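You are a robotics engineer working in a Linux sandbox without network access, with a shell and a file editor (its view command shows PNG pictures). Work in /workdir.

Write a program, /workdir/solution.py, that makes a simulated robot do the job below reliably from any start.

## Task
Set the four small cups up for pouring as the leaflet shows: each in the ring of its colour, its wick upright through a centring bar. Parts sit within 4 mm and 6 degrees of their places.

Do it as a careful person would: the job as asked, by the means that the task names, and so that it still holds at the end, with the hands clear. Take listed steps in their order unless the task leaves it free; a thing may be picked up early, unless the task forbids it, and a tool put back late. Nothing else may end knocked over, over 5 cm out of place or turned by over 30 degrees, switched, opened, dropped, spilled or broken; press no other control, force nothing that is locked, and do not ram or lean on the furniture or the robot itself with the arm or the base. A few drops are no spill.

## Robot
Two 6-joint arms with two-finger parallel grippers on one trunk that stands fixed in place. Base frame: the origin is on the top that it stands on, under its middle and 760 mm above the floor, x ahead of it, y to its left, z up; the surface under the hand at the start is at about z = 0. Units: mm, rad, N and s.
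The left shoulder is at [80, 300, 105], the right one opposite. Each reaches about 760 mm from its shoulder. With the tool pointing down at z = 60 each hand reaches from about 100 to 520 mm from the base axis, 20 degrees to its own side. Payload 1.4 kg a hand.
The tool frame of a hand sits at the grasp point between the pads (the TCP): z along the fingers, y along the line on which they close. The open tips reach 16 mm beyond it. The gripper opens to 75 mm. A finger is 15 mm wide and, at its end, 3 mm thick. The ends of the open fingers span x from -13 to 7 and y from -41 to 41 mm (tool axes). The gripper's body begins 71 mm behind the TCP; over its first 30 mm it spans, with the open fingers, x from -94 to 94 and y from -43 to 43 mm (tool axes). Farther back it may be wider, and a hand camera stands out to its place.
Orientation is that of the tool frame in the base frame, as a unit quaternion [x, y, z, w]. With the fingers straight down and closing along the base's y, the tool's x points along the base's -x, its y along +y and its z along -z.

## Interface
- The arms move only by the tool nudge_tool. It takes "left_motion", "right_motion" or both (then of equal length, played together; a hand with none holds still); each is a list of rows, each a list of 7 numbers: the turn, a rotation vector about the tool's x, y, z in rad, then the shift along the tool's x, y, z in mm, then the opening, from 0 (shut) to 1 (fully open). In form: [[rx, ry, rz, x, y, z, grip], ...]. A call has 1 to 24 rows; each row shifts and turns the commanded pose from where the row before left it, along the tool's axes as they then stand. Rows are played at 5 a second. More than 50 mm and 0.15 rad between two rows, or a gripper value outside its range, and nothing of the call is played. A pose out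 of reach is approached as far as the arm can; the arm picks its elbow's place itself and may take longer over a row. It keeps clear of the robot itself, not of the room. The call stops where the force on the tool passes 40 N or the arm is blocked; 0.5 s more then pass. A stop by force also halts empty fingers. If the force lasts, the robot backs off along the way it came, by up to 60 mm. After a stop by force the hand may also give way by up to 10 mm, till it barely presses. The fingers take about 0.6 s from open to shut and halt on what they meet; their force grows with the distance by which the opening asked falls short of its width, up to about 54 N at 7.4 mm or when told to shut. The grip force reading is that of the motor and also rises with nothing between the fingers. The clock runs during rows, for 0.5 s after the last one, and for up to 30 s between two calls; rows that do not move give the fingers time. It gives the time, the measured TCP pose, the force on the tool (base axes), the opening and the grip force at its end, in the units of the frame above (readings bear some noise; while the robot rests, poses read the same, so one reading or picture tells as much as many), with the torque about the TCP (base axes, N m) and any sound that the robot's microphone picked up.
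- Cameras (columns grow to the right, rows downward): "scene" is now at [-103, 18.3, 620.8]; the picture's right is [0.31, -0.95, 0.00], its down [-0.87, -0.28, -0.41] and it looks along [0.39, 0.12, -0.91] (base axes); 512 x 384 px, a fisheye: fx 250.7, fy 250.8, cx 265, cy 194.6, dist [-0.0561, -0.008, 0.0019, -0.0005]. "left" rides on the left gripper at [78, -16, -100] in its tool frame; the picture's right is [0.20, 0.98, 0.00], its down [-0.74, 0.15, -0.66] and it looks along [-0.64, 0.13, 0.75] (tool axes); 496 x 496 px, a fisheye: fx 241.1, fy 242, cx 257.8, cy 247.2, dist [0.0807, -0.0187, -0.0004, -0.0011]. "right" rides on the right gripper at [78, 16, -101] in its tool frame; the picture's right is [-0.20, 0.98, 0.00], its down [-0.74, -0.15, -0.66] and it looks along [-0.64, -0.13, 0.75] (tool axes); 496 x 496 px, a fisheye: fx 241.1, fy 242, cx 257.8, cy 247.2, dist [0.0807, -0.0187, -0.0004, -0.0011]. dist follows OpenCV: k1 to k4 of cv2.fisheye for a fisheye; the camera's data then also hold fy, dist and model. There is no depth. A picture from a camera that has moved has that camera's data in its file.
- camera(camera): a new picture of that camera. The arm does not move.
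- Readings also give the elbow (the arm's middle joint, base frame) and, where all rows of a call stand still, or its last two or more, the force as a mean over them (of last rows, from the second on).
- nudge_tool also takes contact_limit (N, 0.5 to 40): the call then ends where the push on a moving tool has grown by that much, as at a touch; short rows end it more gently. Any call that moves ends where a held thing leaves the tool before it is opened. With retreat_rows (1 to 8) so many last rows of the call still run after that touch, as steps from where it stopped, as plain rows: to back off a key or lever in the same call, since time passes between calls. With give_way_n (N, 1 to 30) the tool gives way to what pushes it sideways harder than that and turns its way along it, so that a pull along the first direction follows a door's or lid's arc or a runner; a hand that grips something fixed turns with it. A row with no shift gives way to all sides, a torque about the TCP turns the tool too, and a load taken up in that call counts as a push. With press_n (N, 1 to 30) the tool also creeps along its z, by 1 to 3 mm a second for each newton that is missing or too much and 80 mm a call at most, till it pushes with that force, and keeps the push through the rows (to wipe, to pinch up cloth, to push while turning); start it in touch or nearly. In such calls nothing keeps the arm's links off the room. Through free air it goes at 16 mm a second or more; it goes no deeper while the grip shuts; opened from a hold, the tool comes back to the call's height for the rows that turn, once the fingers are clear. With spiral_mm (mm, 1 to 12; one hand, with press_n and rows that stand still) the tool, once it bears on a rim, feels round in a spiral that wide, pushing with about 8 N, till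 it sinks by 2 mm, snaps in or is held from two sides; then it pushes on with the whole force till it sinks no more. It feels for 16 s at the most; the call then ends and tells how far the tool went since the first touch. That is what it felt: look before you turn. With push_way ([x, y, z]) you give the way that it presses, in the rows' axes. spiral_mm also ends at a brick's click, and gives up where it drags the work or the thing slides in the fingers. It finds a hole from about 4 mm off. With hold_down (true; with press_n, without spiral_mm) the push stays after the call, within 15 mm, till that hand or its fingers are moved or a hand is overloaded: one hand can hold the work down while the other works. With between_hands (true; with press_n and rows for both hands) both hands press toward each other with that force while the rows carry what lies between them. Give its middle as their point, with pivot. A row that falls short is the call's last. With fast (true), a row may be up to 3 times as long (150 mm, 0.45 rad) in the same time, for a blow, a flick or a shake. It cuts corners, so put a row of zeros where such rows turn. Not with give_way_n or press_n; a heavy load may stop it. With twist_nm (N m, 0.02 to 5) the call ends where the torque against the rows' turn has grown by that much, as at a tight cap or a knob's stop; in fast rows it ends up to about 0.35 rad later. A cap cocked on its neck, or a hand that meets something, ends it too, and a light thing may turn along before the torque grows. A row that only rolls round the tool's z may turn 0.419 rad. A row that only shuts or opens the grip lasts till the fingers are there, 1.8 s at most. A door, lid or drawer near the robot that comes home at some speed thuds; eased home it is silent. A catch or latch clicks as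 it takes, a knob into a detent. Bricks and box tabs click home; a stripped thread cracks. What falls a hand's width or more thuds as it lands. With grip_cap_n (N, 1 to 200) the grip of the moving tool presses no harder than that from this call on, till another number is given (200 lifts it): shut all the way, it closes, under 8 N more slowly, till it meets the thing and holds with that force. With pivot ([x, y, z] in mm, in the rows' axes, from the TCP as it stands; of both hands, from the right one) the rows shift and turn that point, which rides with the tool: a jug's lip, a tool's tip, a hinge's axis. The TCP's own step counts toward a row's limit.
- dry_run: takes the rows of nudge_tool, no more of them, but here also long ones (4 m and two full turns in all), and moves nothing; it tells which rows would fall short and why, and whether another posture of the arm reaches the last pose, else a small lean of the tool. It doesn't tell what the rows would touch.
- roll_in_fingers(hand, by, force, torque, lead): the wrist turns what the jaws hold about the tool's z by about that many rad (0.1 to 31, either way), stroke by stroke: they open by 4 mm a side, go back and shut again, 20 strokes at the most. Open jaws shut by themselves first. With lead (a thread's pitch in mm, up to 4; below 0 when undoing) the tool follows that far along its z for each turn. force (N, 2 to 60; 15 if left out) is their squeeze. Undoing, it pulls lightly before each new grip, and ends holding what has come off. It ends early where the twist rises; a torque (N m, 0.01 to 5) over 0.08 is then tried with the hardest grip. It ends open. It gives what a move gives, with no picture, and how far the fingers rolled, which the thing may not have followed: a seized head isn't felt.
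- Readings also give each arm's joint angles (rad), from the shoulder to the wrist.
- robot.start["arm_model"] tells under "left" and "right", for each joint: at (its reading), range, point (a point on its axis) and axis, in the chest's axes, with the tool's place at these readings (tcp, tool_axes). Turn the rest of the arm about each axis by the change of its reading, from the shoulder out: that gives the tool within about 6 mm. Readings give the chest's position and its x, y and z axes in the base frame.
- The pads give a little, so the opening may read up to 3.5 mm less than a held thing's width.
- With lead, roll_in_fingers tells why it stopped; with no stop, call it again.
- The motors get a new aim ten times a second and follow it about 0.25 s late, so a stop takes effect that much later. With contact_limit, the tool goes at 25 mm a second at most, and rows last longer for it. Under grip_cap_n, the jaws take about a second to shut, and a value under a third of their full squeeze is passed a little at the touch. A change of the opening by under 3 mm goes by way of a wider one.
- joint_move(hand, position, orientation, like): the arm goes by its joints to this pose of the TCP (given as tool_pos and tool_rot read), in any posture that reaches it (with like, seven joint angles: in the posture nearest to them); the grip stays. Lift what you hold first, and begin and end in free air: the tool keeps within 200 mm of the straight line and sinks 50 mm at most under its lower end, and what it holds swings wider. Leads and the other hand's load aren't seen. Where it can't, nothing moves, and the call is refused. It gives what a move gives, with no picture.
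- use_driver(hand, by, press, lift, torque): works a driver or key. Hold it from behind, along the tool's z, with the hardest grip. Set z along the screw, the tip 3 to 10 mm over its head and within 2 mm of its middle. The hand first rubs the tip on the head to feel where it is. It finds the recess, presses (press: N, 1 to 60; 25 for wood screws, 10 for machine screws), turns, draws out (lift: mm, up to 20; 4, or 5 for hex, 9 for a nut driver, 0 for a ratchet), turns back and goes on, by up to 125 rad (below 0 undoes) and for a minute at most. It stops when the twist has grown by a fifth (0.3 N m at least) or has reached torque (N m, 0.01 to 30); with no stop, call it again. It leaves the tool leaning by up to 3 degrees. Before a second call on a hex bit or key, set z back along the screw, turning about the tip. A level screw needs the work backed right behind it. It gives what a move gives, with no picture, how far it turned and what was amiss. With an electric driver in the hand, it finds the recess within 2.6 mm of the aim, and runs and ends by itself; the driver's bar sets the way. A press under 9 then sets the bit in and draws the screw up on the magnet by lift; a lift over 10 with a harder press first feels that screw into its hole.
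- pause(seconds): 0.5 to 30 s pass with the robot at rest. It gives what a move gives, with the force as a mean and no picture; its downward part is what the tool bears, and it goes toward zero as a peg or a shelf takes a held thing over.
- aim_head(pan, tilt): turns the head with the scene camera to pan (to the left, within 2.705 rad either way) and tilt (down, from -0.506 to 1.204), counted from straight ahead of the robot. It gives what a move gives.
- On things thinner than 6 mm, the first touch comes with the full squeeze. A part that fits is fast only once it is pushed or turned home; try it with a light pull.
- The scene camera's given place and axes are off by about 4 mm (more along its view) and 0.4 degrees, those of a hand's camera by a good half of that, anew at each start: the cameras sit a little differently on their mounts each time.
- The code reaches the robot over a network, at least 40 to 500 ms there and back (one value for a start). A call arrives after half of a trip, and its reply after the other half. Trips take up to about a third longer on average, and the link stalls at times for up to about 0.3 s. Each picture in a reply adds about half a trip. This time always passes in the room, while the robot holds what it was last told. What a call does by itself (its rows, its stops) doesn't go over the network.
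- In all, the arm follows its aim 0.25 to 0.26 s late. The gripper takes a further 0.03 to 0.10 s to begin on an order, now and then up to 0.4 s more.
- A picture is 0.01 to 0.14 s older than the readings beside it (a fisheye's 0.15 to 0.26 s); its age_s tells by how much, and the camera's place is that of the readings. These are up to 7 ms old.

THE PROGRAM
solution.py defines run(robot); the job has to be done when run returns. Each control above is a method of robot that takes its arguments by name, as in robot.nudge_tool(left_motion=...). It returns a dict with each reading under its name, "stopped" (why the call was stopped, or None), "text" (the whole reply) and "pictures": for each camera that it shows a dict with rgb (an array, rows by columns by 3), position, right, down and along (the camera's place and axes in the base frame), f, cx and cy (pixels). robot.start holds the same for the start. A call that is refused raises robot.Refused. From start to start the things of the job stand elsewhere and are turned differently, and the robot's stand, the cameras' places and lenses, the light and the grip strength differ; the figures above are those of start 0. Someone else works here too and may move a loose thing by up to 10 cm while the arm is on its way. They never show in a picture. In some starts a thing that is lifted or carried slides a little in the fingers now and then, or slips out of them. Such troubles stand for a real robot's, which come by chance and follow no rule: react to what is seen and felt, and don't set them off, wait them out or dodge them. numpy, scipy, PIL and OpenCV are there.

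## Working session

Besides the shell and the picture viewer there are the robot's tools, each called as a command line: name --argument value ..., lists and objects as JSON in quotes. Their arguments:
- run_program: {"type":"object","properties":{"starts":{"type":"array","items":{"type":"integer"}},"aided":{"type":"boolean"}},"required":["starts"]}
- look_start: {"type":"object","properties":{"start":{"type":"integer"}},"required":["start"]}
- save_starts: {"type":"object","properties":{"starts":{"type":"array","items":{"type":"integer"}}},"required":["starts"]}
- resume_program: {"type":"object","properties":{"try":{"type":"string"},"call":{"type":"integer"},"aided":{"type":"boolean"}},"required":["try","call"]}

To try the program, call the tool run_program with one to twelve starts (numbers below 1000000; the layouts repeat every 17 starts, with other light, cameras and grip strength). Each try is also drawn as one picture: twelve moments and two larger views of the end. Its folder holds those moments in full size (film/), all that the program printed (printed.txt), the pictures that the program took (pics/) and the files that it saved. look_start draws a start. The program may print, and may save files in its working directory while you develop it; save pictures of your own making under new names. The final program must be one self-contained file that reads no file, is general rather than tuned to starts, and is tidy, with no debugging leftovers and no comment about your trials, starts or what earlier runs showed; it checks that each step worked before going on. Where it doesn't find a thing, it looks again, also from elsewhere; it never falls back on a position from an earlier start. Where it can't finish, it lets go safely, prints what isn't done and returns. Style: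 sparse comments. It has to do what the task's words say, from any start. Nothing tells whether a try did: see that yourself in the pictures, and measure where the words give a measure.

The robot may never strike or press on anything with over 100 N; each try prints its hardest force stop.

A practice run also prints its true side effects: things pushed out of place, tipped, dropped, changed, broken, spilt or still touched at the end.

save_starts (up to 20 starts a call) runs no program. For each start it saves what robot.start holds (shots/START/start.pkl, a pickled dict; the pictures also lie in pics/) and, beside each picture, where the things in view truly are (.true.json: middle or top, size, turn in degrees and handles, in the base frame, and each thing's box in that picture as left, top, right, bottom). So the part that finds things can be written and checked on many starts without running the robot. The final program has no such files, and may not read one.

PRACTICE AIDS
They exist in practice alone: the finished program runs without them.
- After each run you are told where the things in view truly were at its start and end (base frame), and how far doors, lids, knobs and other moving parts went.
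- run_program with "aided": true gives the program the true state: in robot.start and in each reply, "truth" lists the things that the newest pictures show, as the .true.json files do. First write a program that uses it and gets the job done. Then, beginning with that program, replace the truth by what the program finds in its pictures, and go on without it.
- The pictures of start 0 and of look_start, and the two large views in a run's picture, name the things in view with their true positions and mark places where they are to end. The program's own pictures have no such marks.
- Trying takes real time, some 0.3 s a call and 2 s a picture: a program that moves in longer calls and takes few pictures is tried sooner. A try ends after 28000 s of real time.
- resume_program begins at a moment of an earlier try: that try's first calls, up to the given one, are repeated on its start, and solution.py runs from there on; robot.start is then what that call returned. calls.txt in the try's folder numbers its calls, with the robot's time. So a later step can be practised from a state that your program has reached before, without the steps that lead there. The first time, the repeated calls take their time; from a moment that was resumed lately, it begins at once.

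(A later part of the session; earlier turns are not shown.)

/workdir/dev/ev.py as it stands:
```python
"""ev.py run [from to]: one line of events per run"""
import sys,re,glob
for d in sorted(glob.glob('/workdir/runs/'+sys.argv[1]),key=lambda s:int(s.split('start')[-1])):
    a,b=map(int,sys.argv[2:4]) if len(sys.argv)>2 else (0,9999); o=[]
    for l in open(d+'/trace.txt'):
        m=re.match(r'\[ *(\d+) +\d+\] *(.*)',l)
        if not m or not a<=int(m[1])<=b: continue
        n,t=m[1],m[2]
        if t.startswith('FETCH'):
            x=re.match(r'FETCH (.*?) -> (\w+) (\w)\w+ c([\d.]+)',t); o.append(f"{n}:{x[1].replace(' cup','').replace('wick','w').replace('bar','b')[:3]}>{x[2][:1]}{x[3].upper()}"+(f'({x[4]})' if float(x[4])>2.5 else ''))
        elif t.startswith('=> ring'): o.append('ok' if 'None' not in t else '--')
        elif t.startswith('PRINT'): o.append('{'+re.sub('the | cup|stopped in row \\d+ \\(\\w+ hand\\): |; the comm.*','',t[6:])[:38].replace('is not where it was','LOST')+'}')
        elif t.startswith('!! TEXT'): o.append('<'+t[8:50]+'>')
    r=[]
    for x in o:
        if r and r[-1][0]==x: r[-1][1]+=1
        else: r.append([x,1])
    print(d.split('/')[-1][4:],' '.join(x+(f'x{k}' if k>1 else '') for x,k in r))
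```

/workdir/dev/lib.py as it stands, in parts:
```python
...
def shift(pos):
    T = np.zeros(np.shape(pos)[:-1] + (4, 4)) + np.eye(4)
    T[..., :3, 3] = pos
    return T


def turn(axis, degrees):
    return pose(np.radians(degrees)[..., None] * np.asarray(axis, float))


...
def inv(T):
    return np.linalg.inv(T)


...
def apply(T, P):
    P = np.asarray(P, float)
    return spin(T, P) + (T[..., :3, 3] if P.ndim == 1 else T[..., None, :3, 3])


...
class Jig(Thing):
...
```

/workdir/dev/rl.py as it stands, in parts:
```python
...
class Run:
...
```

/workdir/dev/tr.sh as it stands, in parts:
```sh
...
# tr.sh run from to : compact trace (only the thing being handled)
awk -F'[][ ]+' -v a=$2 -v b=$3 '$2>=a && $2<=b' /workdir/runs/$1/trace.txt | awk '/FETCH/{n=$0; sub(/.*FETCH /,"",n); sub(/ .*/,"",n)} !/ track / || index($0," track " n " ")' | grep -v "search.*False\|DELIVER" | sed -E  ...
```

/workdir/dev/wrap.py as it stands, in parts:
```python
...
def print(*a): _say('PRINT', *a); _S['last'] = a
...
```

run_program --starts '[0,2,3,4,6,7,9,10,11,13,14,15]' --aided true

```text
start 0: the program ran to its end; ended at 1062 s after 500 calls; force stops 0; side effects: none; picture: runs/017_start0/film.png
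truly, at the start (base frame, mm): pouring jig middle [256.0, 93.0, 14.0], turned -91.0 degrees; small casting cup middle [201.0, 283.0, 40.0], turned 160.0 degrees; short waxed wick middle [220.0, -198.0, 52.0], turned -90.0 degrees; wick centring bar middle [197.0, -121.0, 15.0], turned -139.0 degrees; small casting cup middle [207.0, 380.0, 40.0], turned 94.0 degrees; short waxed wick middle [280.0, -198.0, 52.0], turned -90.0 degrees; wick centring bar middle [340.0, -70.0, 15.0], turned -179.0 degrees; small casting cup middle [322.0, 265.0, 40.0], turned -161.0 degrees; short waxed wick middle [340.0, -198.0, 52.0], turned -90.0 degrees; wick centring bar middle [421.0, 75.0, 6.0], turned 63.0 degrees; small casting cup middle [477.0, 359.0, 35.0], turned -140.0 degrees; short waxed wick middle [400.0, -198.0, 52.0], turned -90.0 degrees; wick centring bar middle [420.0, -135.0, 15.0], turned 58.0 degrees; steel wax pitcher middle [413.0, -426.0, 48.0], turned 60.0 degrees; casting cup board middle [309.0, 345.0, 5.0], turned -96.0 degrees; left hot plate heat dial middle [523.0, -395.0, 43.0], turned to 210.0 degrees (shut 210.0, open 0.0)
truly, at the end (base frame, mm): pouring jig middle [256.0, 93.0, 14.0], turned -91.0 degrees; small casting cup middle [304.0, 138.0, 41.0], turned 104.0 degrees; short waxed wick middle [211.0, 139.0, 57.0], turned -39.0 degrees; wick centring bar middle [209.0, 46.0, 75.0], turned -92.0 degrees; small casting cup middle [302.0, 44.0, 41.0], turned 9.0 degrees; short waxed wick middle [302.0, 138.0, 57.0], turned -66.0 degrees; wick centring bar middle [304.0, 139.0, 76.0], turned 89.0 degrees; small casting cup middle [210.0, 140.0, 41.0], turned 171.0 degrees; wick centring bar middle [210.0, 140.0, 75.0], turned 89.0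 degrees; small casting cup middle [209.0, 47.0, 41.0], turned -105.0 degrees; wick centring bar middle [301.0, 44.0, 75.0], turned 93.0 degrees; sponge middle [25.0, -530.0, 16.0]; candle snuffer middle [58.0, -670.0, 15.0], turned 174.0 degrees; trivet middle [250.0, -610.0, 9.0], turned -85.0 degrees; craft stick middle [382.0, 565.0, 1.0], turned -66.0 degrees; casting cup board middle [309.0, 345.0, 5.0], turned -96.0 degrees
truly, parts that move: left hot plate heat dial turns from 210 (shut) to 0 (open) degrees: 210 at the start, 210 to 210 on the way, 210 at the end; kitchen scale tare button slides from 0 (shut) to 2 (open) mm: -0 at the start, -0 to -0 on the way, -0 at the end
all cups, wicks and bars are in place

start 2: the program ran to its end; ended at 1422 s after 561 calls; force stops 0; side effects: none; picture: runs/017_start2/film.png
truly, at the start (base frame, mm): pouring jig middle [237.0, 119.0, 14.0], turned -96.0 degrees; small casting cup middle [173.0, 321.0, 40.0], turned -33.0 degrees; short waxed wick middle [220.0, -198.0, 52.0], turned -90.0 degrees; wick centring bar middle [65.0, -103.0, 6.0], turned 67.0 degrees; small casting cup middle [193.0, 444.0, 40.0], turned 110.0 degrees; short waxed wick middle [280.0, -198.0, 52.0], turned -90.0 degrees; wick centring bar middle [202.0, -79.0, 15.0], turned 18.0 degrees; small casting cup middle [329.0, 369.0, 40.0], turned -50.0 degrees; short waxed wick middle [340.0, -198.0, 52.0], turned -90.0 degrees; wick centring bar middle [506.0, -221.0, 6.0], turned -24.0 degrees; small casting cup middle [474.0, 455.0, 25.0], turned -85.0 degrees; short waxed wick middle [400.0, -198.0, 52.0], turned -90.0 degrees; wick centring bar middle [430.0, -141.0, 15.0], turned -21.0 degrees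; steel wax pitcher middle [413.0, -426.0, 48.0], turned 60.0 degrees; casting cup board middle [296.0, 377.0, 5.0], turned -87.0 degrees; left hot plate heat dial middle [523.0, -395.0, 43.0], turned to 210.0 degrees (shut 210.0, open 0.0)
truly, at the end (base frame, mm): pouring jig middle [237.0, 119.0, 14.0], turned -96.0 degrees; small casting cup middle [288.0, 161.0, 41.0], turned -66.0 degrees; short waxed wick middle [195.0, 171.0, 57.0], turned -28.0 degrees; wick centring bar middle [185.0, 78.0, 77.0], turned 85.0 degrees; small casting cup middle [279.0, 67.0, 41.0], turned 9.0 degrees; short waxed wick middle [287.0, 161.0, 57.0], turned -36.0 degrees; wick centring bar middle [195.0, 169.0, 77.0], turned -96.0 degrees; small casting cup middle [194.0, 171.0, 41.0], turned -103.0 degrees; short waxed wick middle [185.0, 76.0, 57.0], turned -37.0 degrees; wick centring bar middle [279.0, 67.0, 75.0], turned 83.0 degrees; small casting cup middle [185.0, 76.0, 41.0], turned 10.0 degrees; short waxed wick middle [280.0, 68.0, 57.0], turned -61.0 degrees; wick centring bar middle [288.0, 161.0, 75.0], turned 82.0 degrees; sponge middle [25.0, -530.0, 16.0]; candle snuffer middle [58.0, -670.0, 15.0], turned 174.0 degrees; trivet middle [250.0, -610.0, 9.0], turned -85.0 degrees
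truly, parts that move: left hot plate heat dial turns from 210 (shut) to 0 (open) degrees: 210 at the start, 210 to 210 on the way, 210 at the end; kitchen scale tare button slides from 0 (shut) to 2 (open) mm: -0 at the start, -0 to -0 on the way, -0 at the end
all cups, wicks and bars are in place

start 3: the program ran to its end; ended at 1074 s after 418 calls; force stops 0; side effects: none; picture: runs/017_start3/film.png
truly, at the start (base frame, mm): pouring jig middle [274.0, 117.0, 14.0], turned -92.0 degrees; small casting cup middle [382.0, 301.0, 40.0], turned 169.0 degrees; short waxed wick middle [232.0, -180.0, 52.0], turned -88.0 degrees; wick centring bar middle [182.0, -124.0, 12.0], turned -23.0 degrees; small casting cup middle [491.0, 379.0, 25.0], turned -26.0 degrees; short waxed wick middle [292.0, -178.0, 52.0], turned -88.0 degrees; wick centring bar middle [450.0, -229.0, 11.0], turned 61.0 degrees; small casting cup middle [183.0, 464.0, 40.0], turned -157.0 degrees; short waxed wick middle [352.0, -176.0, 52.0], turned -88.0 degrees; wick centring bar middle [373.0, -265.0, 6.0], turned 45.0 degrees; small casting cup middle [334.0, 411.0, 40.0], turned -110.0 degrees; short waxed wick middle [412.0, -175.0, 52.0], turned -88.0 degrees; wick centring bar middle [428.0, -108.0, 15.0], turned 67.0 degrees; steel wax pitcher middle [413.0, -426.0, 48.0], turned 60.0 degrees; casting cup board middle [305.0, 378.0, 5.0], turned -92.0 degrees; left hot plate heat dial middle [523.0, -395.0, 43.0], turned to 210.0 degrees (shut 210.0, open 0.0)
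truly, at the end (base frame, mm): pouring jig middle [274.0, 117.0, 14.0], turned -92.0 degrees; small casting cup middle [322.0, 162.0, 41.0], turned 133.0 degrees; short waxed wick middle [230.0, 165.0, 57.0], turned -49.0 degrees; wick centring bar middle [229.0, 166.0, 76.0], turned -91.0 degrees; small casting cup middle [320.0, 70.0, 41.0], turned 121.0 degrees; short waxed wick middle [226.0, 70.0, 57.0], turned -62.0 degrees; wick centring bar middle [321.0, 67.0, 77.0], turned 88.0 degrees; small casting cup middle [228.0, 165.0, 41.0], turned 108.0 degrees; short waxed wick middle [322.0, 162.0, 57.0], turned -46.0 degrees; wick centring bar middle [227.0, 70.0, 77.0], turned 88.0 degrees; small casting cup middle [226.0, 71.0, 41.0], turned 165.0 degrees; wick centring bar middle [322.0, 162.0, 75.0], turned 89.0 degrees; sponge middle [25.0, -530.0, 16.0]; candle snuffer middle [58.0, -670.0, 15.0], turned 174.0 degrees; trivet middle [250.0, -610.0, 9.0], turned -85.0 degrees; casting cup board middle [305.0, 378.0, 5.0], turned -92.0 degrees
truly, parts that move: left hot plate heat dial turns from 210 (shut) to 0 (open) degrees: 210 at the start, 210 to 210 on the way, 210 at the end; kitchen scale tare button slides from 0 (shut) to 2 (open) mm: -0 at the start, -0 to -0 on the way, -0 at the end
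all cups, wicks and bars are in place

start 4: the program ran to its end; ended at 2074 s after 641 calls; force stops 0; side effects: none; picture: runs/017_start4/film.png
truly, at the start (base frame, mm): pouring jig middle [241.0, -212.0, 14.0], turned -87.0 degrees; small casting cup middle [212.0, 12.0, 40.0], turned 38.0 degrees; short waxed wick middle [220.0, -498.0, 52.0], turned -90.0 degrees; wick centring bar middle [68.0, -514.0, 6.0], turned -56.0 degrees; small casting cup middle [244.0, 146.0, 40.0], turned 76.0 degrees; short waxed wick middle [280.0, -498.0, 52.0], turned -90.0 degrees; wick centring bar middle [174.0, -461.0, 13.0], turned 4.0 degrees; small casting cup middle [459.0, 78.0, 36.0], turned 29.0 degrees; short waxed wick middle [340.0, -498.0, 52.0], turned -90.0 degrees; wick centring bar middle [323.0, -554.0, 8.0], turned -7.0 degrees; small casting cup middle [407.0, 234.0, 26.0], turned -4.0 degrees; wick centring bar middle [494.0, -504.0, 6.0], turned -55.0 degrees; craft stick middle [382.0, 265.0, 1.0], turned -66.0 degrees; craft stick middle [337.0, 297.0, 1.0], turned -81.0 degrees; craft stick middle [312.0, 269.0, 1.0], turned -88.0 degrees; craft stick middle [297.0, 291.0, 1.0], turned -90.0 degrees
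truly, at the end (base frame, mm): pouring jig middle [241.0, -212.0, 14.0], turned -87.0 degrees; small casting cup middle [285.0, -162.0, 41.0], turned 12.0 degrees; short waxed wick middle [190.0, -171.0, 57.0], turned 4.0 degrees; wick centring bar middle [291.0, -241.0, 53.0], turned -99.0 degrees; small casting cup middle [291.0, -256.0, 41.0], turned 15.0 degrees; short waxed wick middle [285.0, -164.0, 57.0], turned -10.0 degrees; wick centring bar middle [191.0, -170.0, 77.0], turned 93.0 degrees; small casting cup middle [191.0, -167.0, 41.0], turned -124.0 degrees; short waxed wick middle [196.0, -263.0, 57.0], turned -74.0 degrees; wick centring bar middle [196.0, -265.0, 77.0], turned -87.0 degrees; small casting cup middle [197.0, -262.0, 41.0], turned 97.0 degrees; short waxed wick middle [289.0, -256.0, 57.0], turned -59.0 degrees; wick centring bar middle [284.0, -165.0, 77.0], turned 94.0 degrees; kitchen scale middle [50.0, 630.0, 9.0], turned -90.0 degrees; kitchen scale tare button middle [-36.0, 575.0, 19.0], slid to -0.0 (shut 0.0, open 2.0); wax pellet tub middle [245.0, 640.0, 55.0], turned -70.0 degrees
truly, parts that move: kitchen scale tare button slides from 0 (shut) to 2 (open) mm: -0 at the start, -0 to -0 on the way, -0 at the end; left hot plate heat dial turns from 210 (shut) to 0 (open) degrees: 210 at the start, 210 to 210 on the way, 210 at the end

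RuntimeError: dev call limit

no way to take the bar

start 6: the program ran to its end; ended at 1390 s after 641 calls; force stops 0; side effects: wicking bar is still touched; picture: runs/017_start6/film.png
truly, at the start (base frame, mm): pouring jig middle [216.0, -165.0, 14.0], turned -84.0 degrees; small casting cup middle [427.0, 56.0, 40.0], turned 173.0 degrees; short waxed wick middle [216.0, -490.0, 52.0], turned -91.0 degrees; wick centring bar middle [27.0, -463.0, 6.0], turned 101.0 degrees; small casting cup middle [146.0, -7.0, 25.0], turned -82.0 degrees; short waxed wick middle [276.0, -492.0, 52.0], turned -91.0 degrees; wick centring bar middle [328.0, -412.0, 15.0], turned -13.0 degrees; small casting cup middle [264.0, 135.0, 40.0], turned 144.0 degrees; short waxed wick middle [336.0, -493.0, 52.0], turned -91.0 degrees; wick centring bar middle [510.0, -418.0, 6.0], turned 153.0 degrees; small casting cup middle [415.0, 147.0, 40.0], turned -77.0 degrees; wick centring bar middle [405.0, -415.0, 15.0], turned -82.0 degrees; craft stick middle [382.0, 265.0, 1.0], turned -66.0 degrees; craft stick middle [337.0, 297.0, 1.0], turned -81.0 degrees; craft stick middle [312.0, 269.0, 1.0], turned -88.0 degrees; craft stick middle [297.0, 291.0, 1.0], turned -90.0 degrees
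truly, at the end (base frame, mm): pouring jig middle [216.0, -165.0, 14.0], turned -84.0 degrees; small casting cup middle [259.0, -114.0, 41.0], turned 161.0 degrees; wick centring bar middle [175.0, -217.0, 75.0], turned -84.0 degrees; small casting cup middle [267.0, -207.0, 41.0], turned -174.0 degrees; wick centring bar middle [164.0, -123.0, 75.0], turned 96.0 degrees; small casting cup middle [166.0, -123.0, 41.0], turned 101.0 degrees; wick centring bar middle [267.0, -208.0, 77.0], turned -84.0 degrees; small casting cup middle [175.0, -217.0, 41.0], turned -121.0 degrees; wick centring bar middle [344.0, 119.0, 15.0], turned 152.0 degrees; casting cup board middle [322.0, 67.0, 5.0], turned -85.0 degrees; craft stick middle [382.0, 265.0, 1.0], turned -66.0 degrees; craft stick middle [312.0, 269.0, 1.0], turned -88.0 degrees; craft stick middle [282.0, 274.0, 1.0], turned -91.0 degrees; craft stick middle [337.0, 297.0, 1.0], turned -81.0 degrees; craft stick middle [297.0, 291.0, 1.0], turned -90.0 degrees; craft stick middle [270.0, 285.0, 1.0], turned -92.0 degrees
truly, parts that move: kitchen scale tare button slides from 0 (shut) to 2 (open) mm: -0 at the start, -0 to -0 on the way, -0 at the end

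RuntimeError: dev call limit

the orange cup is not where it was

start 7: the program ran to its end; ended at 1046 s after 504 calls; force stops 0; side effects: none; picture: runs/017_start7/film.png
truly, at the start (base frame, mm): pouring jig middle [268.0, -169.0, 14.0], turned -87.0 degrees; small casting cup middle [273.0, 65.0, 40.0], turned -82.0 degrees; short waxed wick middle [220.0, -498.0, 52.0], turned -90.0 degrees; wick centring bar middle [39.0, -496.0, 6.0], turned -46.0 degrees; small casting cup middle [187.0, 207.0, 25.0], turned 174.0 degrees; short waxed wick middle [280.0, -498.0, 52.0], turned -90.0 degrees; wick centring bar middle [177.0, -420.0, 14.0], turned -148.0 degrees; small casting cup middle [389.0, -10.0, 40.0], turned 65.0 degrees; wick centring bar middle [395.0, -415.0, 15.0], turned 143.0 degrees; small casting cup middle [366.0, 131.0, 40.0], turned 171.0 degrees; wick centring bar middle [489.0, -443.0, 6.0], turned 136.0 degrees; craft stick middle [382.0, 265.0, 1.0], turned -66.0 degrees; craft stick middle [337.0, 297.0, 1.0], turned -81.0 degrees; craft stick middle [312.0, 269.0, 1.0], turned -88.0 degrees; craft stick middle [297.0, 291.0, 1.0], turned -90.0 degrees; steel wax pitcher middle [527.0, 306.0, 48.0], turned 10.0 degrees
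truly, at the end (base frame, mm): pouring jig middle [268.0, -169.0, 14.0], turned -87.0 degrees; small casting cup middle [314.0, -120.0, 41.0], turned -104.0 degrees; short waxed wick middle [220.0, -126.0, 57.0], turned 4.0 degrees; wick centring bar middle [224.0, -219.0, 75.0], turned 93.0 degrees; small casting cup middle [318.0, -213.0, 41.0], turned -26.0 degrees; short waxed wick middle [224.0, -220.0, 57.0], turned -46.0 degrees; wick centring bar middle [220.0, -125.0, 75.0], turned -87.0 degrees; small casting cup middle [220.0, -124.0, 41.0], turned 75.0 degrees; short waxed wick middle [311.0, -120.0, 57.0], turned -24.0 degrees; wick centring bar middle [312.0, -120.0, 75.0], turned -85.0 degrees; small casting cup middle [224.0, -219.0, 41.0], turned 117.0 degrees; short waxed wick middle [319.0, -215.0, 57.0], turned -43.0 degrees; wick centring bar middle [317.0, -215.0, 77.0], turned -87.0 degrees; kitchen scale middle [50.0, 630.0, 9.0], turned -90.0 degrees; kitchen scale tare button middle [-36.0, 575.0, 19.0], slid to -0.0 (shut 0.0, open 2.0); wick bar board middle [310.0, -440.0, 5.0], turned -90.0 degrees
truly, parts that move: kitchen scale tare button slides from 0 (shut) to 2 (open) mm: -0 at the start, -0 to -0 on the way, -0 at the end
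all cups, wicks and bars are in place

start 9: the program ran to its end; ended at 1312 s after 561 calls; force stops 0; side effects: none; picture: runs/017_start9/film.png
truly, at the start (base frame, mm): pouring jig middle [260.0, -174.0, 14.0], turned -96.0 degrees; small casting cup middle [172.0, -9.0, 40.0], turned -85.0 degrees; short waxed wick middle [220.0, -498.0, 52.0], turned -90.0 degrees; wick centring bar middle [81.0, -547.0, 6.0], turned 76.0 degrees; small casting cup middle [222.0, 118.0, 40.0], turned -95.0 degrees; short waxed wick middle [280.0, -498.0, 52.0], turned -90.0 degrees; wick centring bar middle [387.0, -461.0, 15.0], turned -179.0 degrees; small casting cup middle [380.0, 42.0, 40.0], turned -32.0 degrees; wick centring bar middle [438.0, -365.0, 15.0], turned 83.0 degrees; small casting cup middle [329.0, 215.0, 25.0], turned -156.0 degrees; wick centring bar middle [490.0, -552.0, 6.0], turned 4.0 degrees; craft stick middle [382.0, 265.0, 1.0], turned -66.0 degrees; craft stick middle [337.0, 297.0, 1.0], turned -81.0 degrees; craft stick middle [312.0, 269.0, 1.0], turned -88.0 degrees; craft stick middle [297.0, 291.0, 1.0], turned -90.0 degrees; steel wax pitcher middle [527.0, 306.0, 48.0], turned 10.0 degrees
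truly, at the end (base frame, mm): pouring jig middle [260.0, -174.0, 14.0], turned -96.0 degrees; small casting cup middle [312.0, -132.0, 41.0], turned -51.0 degrees; short waxed wick middle [217.0, -124.0, 57.0], turned -1.0 degrees; wick centring bar middle [208.0, -217.0, 77.0], turned -96.0 degrees; small casting cup middle [303.0, -224.0, 41.0], turned -152.0 degrees; short waxed wick middle [208.0, -217.0, 57.0], turned -30.0 degrees; wick centring bar middle [312.0, -134.0, 77.0], turned -96.0 degrees; small casting cup middle [218.0, -122.0, 41.0], turned -59.0 degrees; short waxed wick middle [312.0, -132.0, 57.0], turned -20.0 degrees; wick centring bar middle [216.0, -124.0, 77.0], turned -98.0 degrees; small casting cup middle [208.0, -215.0, 41.0], turned 101.0 degrees; short waxed wick middle [299.0, -225.0, 57.0], turned -39.0 degrees; wick centring bar middle [300.0, -224.0, 76.0], turned 85.0 degrees; kitchen scale middle [50.0, 630.0, 9.0], turned -90.0 degrees; kitchen scale tare button middle [-36.0, 575.0, 19.0], slid to -0.0 (shut 0.0, open 2.0); wick bar board middle [310.0, -440.0, 5.0], turned -90.0 degrees
truly, parts that move: kitchen scale tare button slides from 0 (shut) to 2 (open) mm: -0 at the start, -0 to -0 on the way, -0 at the end; left hot plate heat dial turns from 210 (shut) to 0 (open) degrees: 210 at the start, 210 to 210 on the way, 210 at the end
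all cups, wicks and bars are in place

start 10: the program ran to its end; ended at 1370 s after 557 calls; force stops 0; side effects: none; picture: runs/017_start10/film.png
truly, at the start (base frame, mm): pouring jig middle [219.0, 129.0, 14.0], turned -105.0 degrees; small casting cup middle [252.0, 347.0, 40.0], turned 101.0 degrees; short waxed wick middle [220.0, -198.0, 52.0], turned -90.0 degrees; wick centring bar middle [189.0, -130.0, 15.0], turned 175.0 degrees; small casting cup middle [241.0, 461.0, 40.0], turned 21.0 degrees; short waxed wick middle [280.0, -198.0, 52.0], turned -90.0 degrees; wick centring bar middle [306.0, -127.0, 15.0], turned -95.0 degrees; small casting cup middle [393.0, 298.0, 40.0], turned 2.0 degrees; short waxed wick middle [340.0, -198.0, 52.0], turned -90.0 degrees; wick centring bar middle [385.0, -257.0, 8.0], turned 162.0 degrees; small casting cup middle [426.0, 456.0, 40.0], turned 15.0 degrees; short waxed wick middle [400.0, -198.0, 52.0], turned -90.0 degrees; wick centring bar middle [457.0, -53.0, 8.0], turned -86.0 degrees; steel wax pitcher middle [413.0, -426.0, 48.0], turned 60.0 degrees; casting cup board middle [309.0, 366.0, 5.0], turned -90.0 degrees; left hot plate heat dial middle [523.0, -395.0, 43.0], turned to 210.0 degrees (shut 210.0, open 0.0)
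truly, at the end (base frame, mm): pouring jig middle [219.0, 129.0, 14.0], turned -105.0 degrees; small casting cup middle [275.0, 163.0, 41.0], turned 70.0 degrees; short waxed wick middle [187.0, 187.0, 57.0], turned -38.0 degrees; wick centring bar middle [186.0, 186.0, 75.0], turned -106.0 degrees; small casting cup middle [252.0, 72.0, 41.0], turned -59.0 degrees; short waxed wick middle [277.0, 163.0, 57.0], turned -59.0 degrees; wick centring bar middle [164.0, 94.0, 77.0], turned -105.0 degrees; small casting cup middle [185.0, 186.0, 41.0], turned -22.0 degrees; wick centring bar middle [276.0, 163.0, 75.0], turned -106.0 degrees; small casting cup middle [162.0, 96.0, 41.0], turned -63.0 degrees; short waxed wick middle [251.0, 70.0, 57.0], turned -41.0 degrees; wick centring bar middle [252.0, 71.0, 75.0], turned -104.0 degrees; sponge middle [25.0, -530.0, 16.0]; candle snuffer middle [58.0, -670.0, 15.0], turned 174.0 degrees; trivet middle [250.0, -610.0, 9.0], turned -85.0 degrees; casting cup board middle [309.0, 366.0, 5.0], turned -90.0 degrees
truly, parts that move: left hot plate heat dial turns from 210 (shut) to 0 (open) degrees: 210 at the start, 210 to 210 on the way, 210 at the end; kitchen scale tare button slides from 0 (shut) to 2 (open) mm: -0 at the start, -0 to -0 on the way, -0 at the end
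all cups, wicks and bars are in place

start 11: the program ran to its end; ended at 1373 s after 641 calls; force stops 0; side effects: none; picture: runs/017_start11/film.png
truly, at the start (base frame, mm): pouring jig middle [247.0, 119.0, 14.0], turned -80.0 degrees; small casting cup middle [267.0, 293.0, 40.0], turned -85.0 degrees; short waxed wick middle [219.0, -196.0, 52.0], turned -87.0 degrees; wick centring bar middle [74.0, -117.0, 6.0], turned -88.0 degrees; small casting cup middle [193.0, 421.0, 40.0], turned 127.0 degrees; short waxed wick middle [278.0, -193.0, 52.0], turned -87.0 degrees; wick centring bar middle [273.0, -95.0, 15.0], turned -92.0 degrees; small casting cup middle [489.0, 363.0, 25.0], turned -91.0 degrees; short waxed wick middle [338.0, -189.0, 52.0], turned -87.0 degrees; wick centring bar middle [333.0, -91.0, 15.0], turned -85.0 degrees; small casting cup middle [367.0, 526.0, 25.0], turned 13.0 degrees; short waxed wick middle [398.0, -186.0, 52.0], turned -87.0 degrees; wick centring bar middle [414.0, -106.0, 15.0], turned 6.0 degrees; steel wax pitcher middle [413.0, -426.0, 48.0], turned 60.0 degrees; casting cup board middle [310.0, 370.0, 5.0], turned -90.0 degrees; left hot plate heat dial middle [523.0, -395.0, 43.0], turned to 210.0 degrees (shut 210.0, open 0.0)
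truly, at the end (base frame, mm): pouring jig middle [247.0, 119.0, 14.0], turned -80.0 degrees; small casting cup middle [286.0, 172.0, 41.0], turned -123.0 degrees; short waxed wick middle [194.0, 159.0, 57.0], turned -31.0 degrees; wick centring bar middle [301.0, 81.0, 75.0], turned -80.0 degrees; small casting cup middle [301.0, 80.0, 41.0], turned 31.0 degrees; short waxed wick middle [284.0, 172.0, 57.0], turned -49.0 degrees; wick centring bar middle [286.0, 173.0, 75.0], turned -81.0 degrees; small casting cup middle [192.0, 156.0, 41.0], turned -49.0 degrees; short waxed wick middle [211.0, 66.0, 57.0], turned -44.0 degrees; wick centring bar middle [194.0, 158.0, 76.0], turned -80.0 degrees; small casting cup middle [209.0, 65.0, 41.0], turned -95.0 degrees; short waxed wick middle [300.0, 80.0, 57.0], turned -46.0 degrees; wick centring bar middle [414.0, -106.0, 15.0], turned 6.0 degrees; wick bar board middle [305.0, -133.0, 5.0], turned -87.0 degrees; wicking leaflet middle [577.0, 26.0, 133.0], turned -92.0 degrees; craft stick middle [270.0, 585.0, 1.0], turned -92.0 degrees
truly, parts that move: left hot plate heat dial turns from 210 (shut) to 0 (open) degrees: 210 at the start, 210 to 210 on the way, 210 at the end; kitchen scale tare button slides from 0 (shut) to 2 (open) mm: -0 at the start, -0 to -0 on the way, -0 at the end; right hot plate heat dial turns from 210 (shut) to 0 (open) degrees: 210 at the start, 210 to 210 on the way, 210 at the end

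RuntimeError: dev call limit

the hand finds no way in

start 13: the program ran to its end; ended at 1020 s after 204 calls; force stops 0; side effects: none; picture: runs/017_start13/film.png
truly, at the start (base frame, mm): pouring jig middle [223.0, 109.0, 14.0], turned -116.0 degrees; small casting cup middle [301.0, 330.0, 40.0], turned 167.0 degrees; short waxed wick middle [220.0, -198.0, 52.0], turned -90.0 degrees; wick centring bar middle [44.0, -153.0, 6.0], turned 1.0 degrees; small casting cup middle [185.0, 447.0, 40.0], turned 28.0 degrees; short waxed wick middle [280.0, -198.0, 52.0], turned -90.0 degrees; wick centring bar middle [344.0, -238.0, 15.0], turned 174.0 degrees; small casting cup middle [161.0, 291.0, 36.0], turned 162.0 degrees; short waxed wick middle [340.0, -198.0, 52.0], turned -90.0 degrees; wick centring bar middle [437.0, -85.0, 15.0], turned -82.0 degrees; small casting cup middle [492.0, 439.0, 25.0], turned 100.0 degrees; short waxed wick middle [400.0, -198.0, 52.0], turned -90.0 degrees; wick centring bar middle [500.0, -153.0, 6.0], turned -121.0 degrees; steel wax pitcher middle [413.0, -426.0, 48.0], turned 60.0 degrees; casting cup board middle [310.0, 370.0, 5.0], turned -90.0 degrees; wick bar board middle [310.0, -140.0, 5.0], turned -90.0 degrees
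truly, at the end (base frame, mm): pouring jig middle [223.0, 109.0, 14.0], turned -116.0 degrees; small casting cup middle [287.0, 131.0, 41.0], turned 132.0 degrees; short waxed wick middle [220.0, -198.0, 52.0], turned -90.0 degrees; wick centring bar middle [44.0, -153.0, 6.0], turned 1.0 degrees; small casting cup middle [246.0, 46.0, 41.0], turned -82.0 degrees; short waxed wick middle [280.0, -198.0, 52.0], turned -90.0 degrees; wick centring bar middle [344.0, -238.0, 15.0], turned 174.0 degrees; small casting cup middle [161.0, 291.0, 36.0], turned 162.0 degrees; short waxed wick middle [340.0, -198.0, 52.0], turned -90.0 degrees; wick centring bar middle [437.0, -85.0, 15.0], turned -82.0 degrees; small casting cup middle [161.0, 88.0, 41.0], turned 48.0 degrees; short waxed wick middle [400.0, -198.0, 52.0], turned -90.0 degrees; wick centring bar middle [500.0, -153.0, 6.0], turned -121.0 degrees; sponge middle [25.0, -530.0, 16.0]; candle snuffer middle [58.0, -670.0, 15.0], turned 174.0 degrees; craft stick middle [282.0, 574.0, 1.0], turned -91.0 degrees
not in place: green cup, wick, wick, wick, wick, bar, bar, bar, bar

start 14: the program ran to its end; ended at 971 s after 439 calls; force stops 0; side effects: none; picture: runs/017_start14/film.png
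truly, at the start (base frame, mm): pouring jig middle [230.0, 107.0, 14.0], turned -106.0 degrees; small casting cup middle [237.0, 299.0, 40.0], turned 35.0 degrees; short waxed wick middle [221.0, -187.0, 52.0], turned -94.0 degrees; wick centring bar middle [43.0, -122.0, 6.0], turned 82.0 degrees; small casting cup middle [230.0, 429.0, 40.0], turned 78.0 degrees; short waxed wick middle [281.0, -191.0, 52.0], turned -94.0 degrees; wick centring bar middle [263.0, -83.0, 15.0], turned 142.0 degrees; small casting cup middle [493.0, 431.0, 25.0], turned -87.0 degrees; short waxed wick middle [341.0, -195.0, 52.0], turned -94.0 degrees; wick centring bar middle [437.0, -97.0, 15.0], turned 148.0 degrees; small casting cup middle [328.0, 519.0, 25.0], turned -6.0 degrees; short waxed wick middle [401.0, -198.0, 52.0], turned -94.0 degrees; wick centring bar middle [490.0, -224.0, 6.0], turned -4.0 degrees; steel wax pitcher middle [413.0, -426.0, 48.0], turned 60.0 degrees; casting cup board middle [307.0, 364.0, 5.0], turned -89.0 degrees; left hot plate heat dial middle [523.0, -395.0, 43.0], turned to 210.0 degrees (shut 210.0, open 0.0)
truly, at the end (base frame, mm): pouring jig middle [230.0, 107.0, 14.0], turned -106.0 degrees; small casting cup middle [289.0, 139.0, 41.0], turned 25.0 degrees; short waxed wick middle [197.0, 165.0, 57.0], turned -46.0 degrees; wick centring bar middle [171.0, 74.0, 77.0], turned 73.0 degrees; small casting cup middle [262.0, 49.0, 41.0], turned -2.0 degrees; short waxed wick middle [288.0, 139.0, 57.0], turned -68.0 degrees; wick centring bar middle [199.0, 166.0, 75.0], turned 75.0 degrees; small casting cup middle [198.0, 165.0, 41.0], turned 164.0 degrees; short waxed wick middle [172.0, 75.0, 57.0], turned -48.0 degrees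; wick centring bar middle [289.0, 138.0, 77.0], turned -106.0 degrees; small casting cup middle [173.0, 75.0, 41.0], turned -107.0 degrees; wick centring bar middle [263.0, 49.0, 75.0], turned 73.0 degrees; sponge middle [25.0, -530.0, 16.0]; candle snuffer middle [58.0, -670.0, 15.0], turned 174.0 degrees; trivet middle [250.0, -610.0, 9.0], turned -85.0 degrees; steel wax pitcher middle [399.0, -637.0, 48.0], turned 30.0 degrees
truly, parts that move: left hot plate heat dial turns from 210 (shut) to 0 (open) degrees: 210 at the start, 210 to 210 on the way, 210 at the end; kitchen scale tare button slides from 0 (shut) to 2 (open) mm: -0 at the start, -0 to -0 on the way, -0 at the end
all cups, wicks and bars are in place

start 15: the program ran to its end; ended at 1787 s after 529 calls; force stops 0; side effects: none; picture: runs/017_start15/film.png
truly, at the start (base frame, mm): pouring jig middle [251.0, -151.0, 14.0], turned -89.0 degrees; small casting cup middle [143.0, 96.0, 25.0], turned -82.0 degrees; short waxed wick middle [218.0, -507.0, 52.0], turned -89.0 degrees; wick centring bar middle [96.0, -463.0, 6.0], turned -167.0 degrees; small casting cup middle [143.0, 1.0, 25.0], turned 85.0 degrees; short waxed wick middle [278.0, -505.0, 52.0], turned -89.0 degrees; wick centring bar middle [439.0, -450.0, 14.0], turned 0.0 degrees; small casting cup middle [406.0, 18.0, 40.0], turned -57.0 degrees; short waxed wick middle [338.0, -504.0, 52.0], turned -89.0 degrees; wick centring bar middle [356.0, -393.0, 15.0], turned 48.0 degrees; small casting cup middle [414.0, 147.0, 40.0], turned 174.0 degrees; short waxed wick middle [398.0, -503.0, 52.0], turned -89.0 degrees; wick centring bar middle [391.0, -258.0, 6.0], turned -86.0 degrees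; craft stick middle [382.0, 265.0, 1.0], turned -66.0 degrees; craft stick middle [337.0, 297.0, 1.0], turned -81.0 degrees; craft stick middle [312.0, 269.0, 1.0], turned -88.0 degrees
truly, at the end (base frame, mm): pouring jig middle [251.0, -151.0, 14.0], turned -89.0 degrees; small casting cup middle [307.0, -108.0, 48.0], turned 38.0 degrees; short waxed wick middle [204.0, -105.0, 57.0], turned 36.0 degrees; wick centring bar middle [257.0, -99.0, 36.0], turned -92.0 degrees; small casting cup middle [299.0, -198.0, 41.0], turned 30.0 degrees; short waxed wick middle [367.0, -102.0, 28.0], turned 179.0 degrees; wick centring bar middle [240.0, -87.0, 34.0], turned 88.0 degrees; small casting cup middle [204.0, -106.0, 41.0], turned -42.0 degrees; short waxed wick middle [205.0, -199.0, 57.0], turned -48.0 degrees; wick centring bar middle [389.0, -83.0, 9.0], turned 119.0 degrees; small casting cup middle [205.0, -200.0, 41.0], turned 111.0 degrees; short waxed wick middle [296.0, -197.0, 57.0], turned -37.0 degrees; wick centring bar middle [204.0, -106.0, 75.0], turned -89.0 degrees; kitchen scale tare button middle [-36.0, 575.0, 19.0], slid to -0.0 (shut 0.0, open 2.0); kitchen scale middle [50.0, 630.0, 9.0], turned -90.0 degrees; wick bar board middle [307.0, -447.0, 5.0], turned -89.0 degrees
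truly, parts that move: kitchen scale tare button slides from 0 (shut) to 2 (open) mm: -0 at the start, -0 to -0 on the way, -0 at the end
not in place: bar, bar, bar
```

```bash
cd /workdir/dev
python ev.py '017*' | cut -c1-900
```

```text
start0 43:pin>pL(7.3) -- 67:pin>pL(2.8) {jig LOST} ok 106:ora>oL ok 128:gre>gL {green LOST} 137:blu>bL ok 160:gre>gL ok 185:w0>gR ok 215:w1>oR -- 238:w1>oL ok 269:w2>pR ok 297:w3>bR ok 327:b3>gL ok 357:b1>oL ok 382:b0>pR ok 408:b2>bR -- 446:b2>bL(2.8) -- 473:b2>bL ok {alls, wicks and bars are in place}
start2 41:pin>pL(6.0) -- 72:pin>pR(2.9) ok 97:blu>bL ok 122:ora>oL ok 142:gre>gL ok 160:w0>gL -- 212:w0>gL ok 239:w1>oR ok 266:w2>pR ok 296:w3>bR -- 335:w3>bL ok 365:b0>gL ok 398:b0>NL(5.5) -- 435:b0>gL ok 463:b2>oR ok 490:b1>pL ok 524:b3>bR(3.1) ok {alls, wicks and bars are in place}
start3 45:pin>pL ok 69:blu>bL(7.0) -- 95:blu>bR ok 124:gre>gL ok 147:ora>oL ok 168:w0>gR ok 196:w2>oR ok 221:w1>pR ok 247:w3>bR ok 273:b0>gL ok 300:b3>oR ok 329:b1>pR ok 352:b2>bR ok {alls, wicks and bars are in place}
start4 40:pin>pL(4.0) ok 68:blu>bR ok 97:gre>gL -- 158:gre>gR ok 184:ora>oR ok 205:w0>gR ok 234:w1>oR ok 260:w2>pR ok 286:w3>bR ok 317:b0>gR ok 342:b2>oR(9.9) -- 369:b2>oR -- 390:b2>oR ok 422:w1>NR(4.2) -- 446:b2>NR(4.0) -- 473:w1>oR ok 497:b3>oR ok 523:b1>bR -- 557:b2>pR ok {no way to take bar}x16 640:b1>bR(9.3)
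start6 42:pin>pL ok 68:blu>bR(5.8) -- 94:blu>bR ok 118:gre>gL ok 143:ora>oL {orange LOST} 148:ora>oL ok 172:w0>gR ok 204:w1>oR -- 242:w1>oR -- 279:w1>oR ok 305:w2>pR ok 336:w3>bR ok 366:b1>gR ok 394:b2>oR ok 429:b0>pR ok 457:b3>bR ok 527:b0>pR(3.1) ok 616:b2>oL(2.6)
start7 43:pin>pR ok 71:blu>bL(3.8) ok 100:gre>gR ok 126:ora>oR ok 148:w0>gR -- 187:w0>gR ok 213:w2>oR ok 240:w1>pR {fingers missed wick} 251:w1>pR -- 291:w1>pR ok 320:w3>bR -- 363:w3>bR ok 389:b2>oR ok 421:b0>gR ok 445:b3>bR ok 469:b1>pR ok {alls, wicks and bars are in place}
start9 43:blu>bR ok 69:pin>pL(6.9) -- 94:pin>pR(2.6) ok 123:gre>gL ok 155:ora>oR ok 184:w0>gR ok 212:w2>oR -- 254:w2>oR ok 278:w1>pR ok 309:w3>bR ok 339:b2>gR -- 375:b1>oR ok 402:b0>pR {fingers missed bar} 420:b0>pR ok 452:b3>bR ok 520:b2>gR(2.7) ok {alls, wicks and bars are in place}
start10 43:pin>pL ok 66:blu>bL ok 90:gre>gL ok 115:ora>oL ok 137:w0>gR ok 166:w1>oR ok 197:w2>pR ok 225:w3>bR ok 254:b0>gL ok 298:b3>oR(11.7) -- 327:b3>oL -- 359:b1>pR ok 391:b3>oL -- 419:b2>oR ok 454:b3>bL ok 516:b2>oL ok {alls, wicks and bars are in place}
start11 42:pin>pL(3.9) ok 66:blu>bL ok 88:gre>gL(5.8) -- 111:gre>gL ok 135:ora>oL ok 155:w1>oL ok 183:w0>gR ok 216:w2>pR ok 244:w3>bR -- 265:w3>bR ok 295:b0>oL ok 323:b1>gL ok 359:b3>bR {hand finds no way in} 374:b3>bR {hand finds no way in} 389:b3>bR {hand finds no way in} 404:b2>bL {hand finds no way in} 422:b2>bL(4.1) {hand finds no way in} 437:b2>bL <left hand out of reach, approached as far > {left arm fell short} 447:b3>bR {hand finds no way in} 465:b3>bR {hand finds no way in} 480:b3>bR {hand finds no way in} 495:b2>bL(3.9) ok 524:b3>pR {hand finds no way in} 541:b3>pR {hand finds no way in} 556:b3>pR {hand finds no way in} 571:b3>pR {hand finds no way in} 586:b3>pR {hand finds no way in} 601:b3>pR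 {hand finds no way in} 616:b3>pR {hand finds no way in} 631:b3>pR
start13 48:blu>bL ok 71:pin>pL(5.8) -- 92:pin>pL ok 115:ora>oL {orange LOST} 120:ora>oL ok {no way to take green}x20 {not in place: green, wick, wick, wick,}
start14 45:pin>pL(4.9) ok 69:blu>bL ok 91:gre>gL(6.3) -- 115:ora>oL ok 138:gre>gL ok 163:w0>gR ok 192:w1>oR -- 235:w1>oL ok 260:w2>pR ok 288:w3>bR ok 315:b1>gL ok 345:b2>oR ok 373:b0>pR ok 401:b3>bR ok {alls, wicks and bars are in place}
start15 45:pin>pL ok 70:blu>bR(6.1) -- 97:blu>bR ok 123:gre>gR ok 147:ora>oL(2.7) ok 177:w0>gR ok 203:w1>oR ok 227:w2>pR ok 255:w3>bR ok 283:b3>gR ok 309:b1>oR -- 348:b1>oR(3.3) -- 385:b2>oR -- 424:b0>oR(2.7) -- {no way to take bar}x21 {not in place: bar, bar, bar}
```

```bash
cd /workdir/dev && cat tr.sh; cat > fails.py <<'E'
"""fails.py run kind: for each final placement, our verdicts and the truth relative to the true ring"""
from rl import *
import re
np.set_printoptions(precision=1,suppress=True,linewidth=200)
for d in sorted(glob.glob('/workdir/runs/'+sys.argv[1]),key=lambda s:int(s.split('start')[-1])):
    r=Run(d.split('/')[-1]); cur=None; J=[]
    for l in open(d+'/trace.txt'):
        m=re.match(r'\[ *(\d+) +\d+\] *(.*)',l)
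        if not m: continue
        n,t=int(m[1]),m[2]
        if t.startswith('FETCH'): cur=re.match(r'FETCH (.*?) -> (\w+) (\w)',t); J=[]; n0=n
        if t.startswith('judge'): J.append((n,t))
        if t.startswith('=> ring') and J and sys.argv[2] in cur[1] and ('None' in t or len(sys.argv)>3):
            tr=r.looks[J[0][0]]['truth']; 
            for k,_ in J: tr=tr+r.looks[k]['truth']
            jig=[x for x in tr if x['name']=='pouring jig']
            if not jig: continue
            jig=jig[0]; T=shift([*jig['centre'][:2],28])@turn(Z,jig['yaw']); at=Jig.rings[cur[2]]; o=[]
            for nm in ('casting cup','waxed','centring'):
                c=[(np.linalg.norm((apply(inv(T),x['centre'])-at)[:2]),i) for i,x in enumerate(tr) if nm in x['name'] and 'board' not in x['name']]
                if c and min(c)[0]<45: x=tr[min(c)[1]]; o.append(f"{nm[:3]}{np.r_[(apply(inv(T),x['centre'])-at)[:2],x['centre'][2]]} t{x['tilt']:.0f}"+(f" y{(x['yaw']-jig['yaw']+90)%180-90:.0f}" if nm=='centring' else ''))
            print(d[-2:].strip('t'),n0,cur[1],cur[2][0],cur[3],*o,'||',*[re.sub(r'judge \S+ (cup )?(\w)\w+ \w+ \d in jig| seen|sup ','',x) for _,x in J[-2:]])
E
python fails.py '017*' wick; python fails.py '017*' bar;  python fails.py '017*' cup
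```

```text
#!/bin/bash
# tr.sh run from to : compact trace (only the thing being handled)
awk -F'[][ ]+' -v a=$2 -v b=$3 '$2>=a && $2<=b' /workdir/runs/$1/trace.txt | awk '/FETCH/{n=$0; sub(/.*FETCH /,"",n); sub(/ .*/,"",n)} !/ track / || index($0," track " n " ")' | grep -v "search.*False\|DELIVER" | sed -E 's/\[ +/[/g; s/ +/ /g; s/ yaw -?[0-9.]+$//; s/true tilt/tt/; s/ final=False//' | cut -c1-${4:-175}
2 160 wick0 g l cas[ 0.8 -1.1 41. ] t0 wax[-1.5 -8.4 57. ] t0 ||  [-3.4 -7.9 -1.1] 0.42 0.84  [-1.7 -7.9 -0.3] 0.56 0.86
2 296 wick3 b r cas[ 0.3  0.2 41. ] t0 wax[ 4.7 -3.4 57. ] t0 ||  [ 4.4 -3.6 -0.1] 0.53 0.90  [ 2.7 -0.2  0.1] 0.64 0.85
6 204 wick1 o r cas[-0.2  1.2 41. ] t0 wax[ 3.3 -3.2 57. ] t0 ||  [ 3.6 -4.3 -0.7] 0.63 0.91  [ 4.3 -4.1 -0.4] 0.57 0.85
6 242 wick1 o r cas[-0.2  1.2 41. ] t0 wax[ 3.5 -1.2 57. ] t0 ||  [ 3.2 -2.5 -0.4] 0.59 0.90  [ 3.9 -2.7 -0.2] 0.58 0.84
7 148 wick0 g r cas[-0.5  1.4 41. ] t0 wax[ 3.3 -3.8 57. ] t0 ||  [ 2.9 -3.8  0.7] 0.56 0.92  [ 2.7 -3.8 -0.4] 0.45 0.86
7 251 wick1 p r cas[ 0.6  0.4 41. ] t0 wax[ 1.4 -3.6 57. ] t0 ||  [ 0.4 -3.3 -1.4] 0.55 0.93  [-0.2 -3.4 -0.4] 0.48 0.86
7 320 wick3 b r cas[ 0.6  1.6 41. ] t0 wax[ 0.3 -3.4 57. ] t0 ||  [ 0.2 -5.3 -0. ] 0.46 0.89  [-1.1 -4.5 -0.5] 0.44 0.87
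9 212 wick2 o r cas[-0.2  0.3 41. ] t0 wax[ 2.9 -0.4 57. ] t0 ||  [ 4.3 -0.7  0.1] 0.50 0.92  [ 4.9 -0.6 -0.1] 0.50 0.87
14 192 wick1 o r cas[ 0.9  1.2 41. ] t0 wax[ 5.3  0.3 57. ] t0 ||  [ 6.  -0.3 -0.1] 0.50 0.90  [ 6.4 -0.1  0.2] 0.59 0.82
0 408 bar2 b r cas[ 1.2  0.8 41. ] t0 wax[ 2.2  1.9 57. ] t1 cen[ 2.1  3.9 77. ] t3 y1 ||  [0.8 3.5 2.2] 0.54 1.00  [1.1 4.4 1. ] 0.56 1.00
4 523 bar1 b r cas[-0.4  0.6 41. ] t0 wax[-0.5 -1.4 57. ] t0 cen[-15.4   1.4  53. ] t100 y-12 ||  [ 0. -0.  0.] 0.26 1.00  [ 0. -0.  0.] 0.17 1.00
9 339 bar2 g r cas[-1.3 -0.3 41. ] t0 wax[ 1.8 -1.  57. ] t0 cen[ 3.8 -0.8 77. ] t3 y0 ||  [ 3.7 -0.2  1.2] 0.56 1.00  [ 3.5 -0.3  1.4] 0.55 1.00
15 309 bar1 o r cas[ 0.8  0.8 41. ] t0 wax[ 0.8  1.8 57. ] t1 cen[ 1.8  0.8 76. ] t11 y-1 ||  [0.9 0.6 0.5] 0.59 1.00  [0.7 0.5 0.9] 0.59 1.00
15 348 bar1 o r cas[ 4.   9.8 48. ] t59 ||  [ 0.  0. -0.] 0.19 1.00  [ 0. -0.  0.] 0.17 1.00
15 385 bar2 o r cas[ 5.   8.7 48. ] t55 ||  [-0.  0.  0.] 0.17 1.00  [-0.  0.  0.] 0.14 1.00
15 424 bar0 o r cas[ 5.   9.7 48. ] t54 cen[ -4.9 -40.1  36. ] t90 y-3 ||  [0. 0. 0.] 0.19 1.00  [ 0. -0.  0.] 0.17 1.00
4 97 green cup g l cas[10.7  4.8 48. ] t36 ||  [ 0.  0. -0.] 0.25 1.00  [0. 0. 0.] 0.28 1.00
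```

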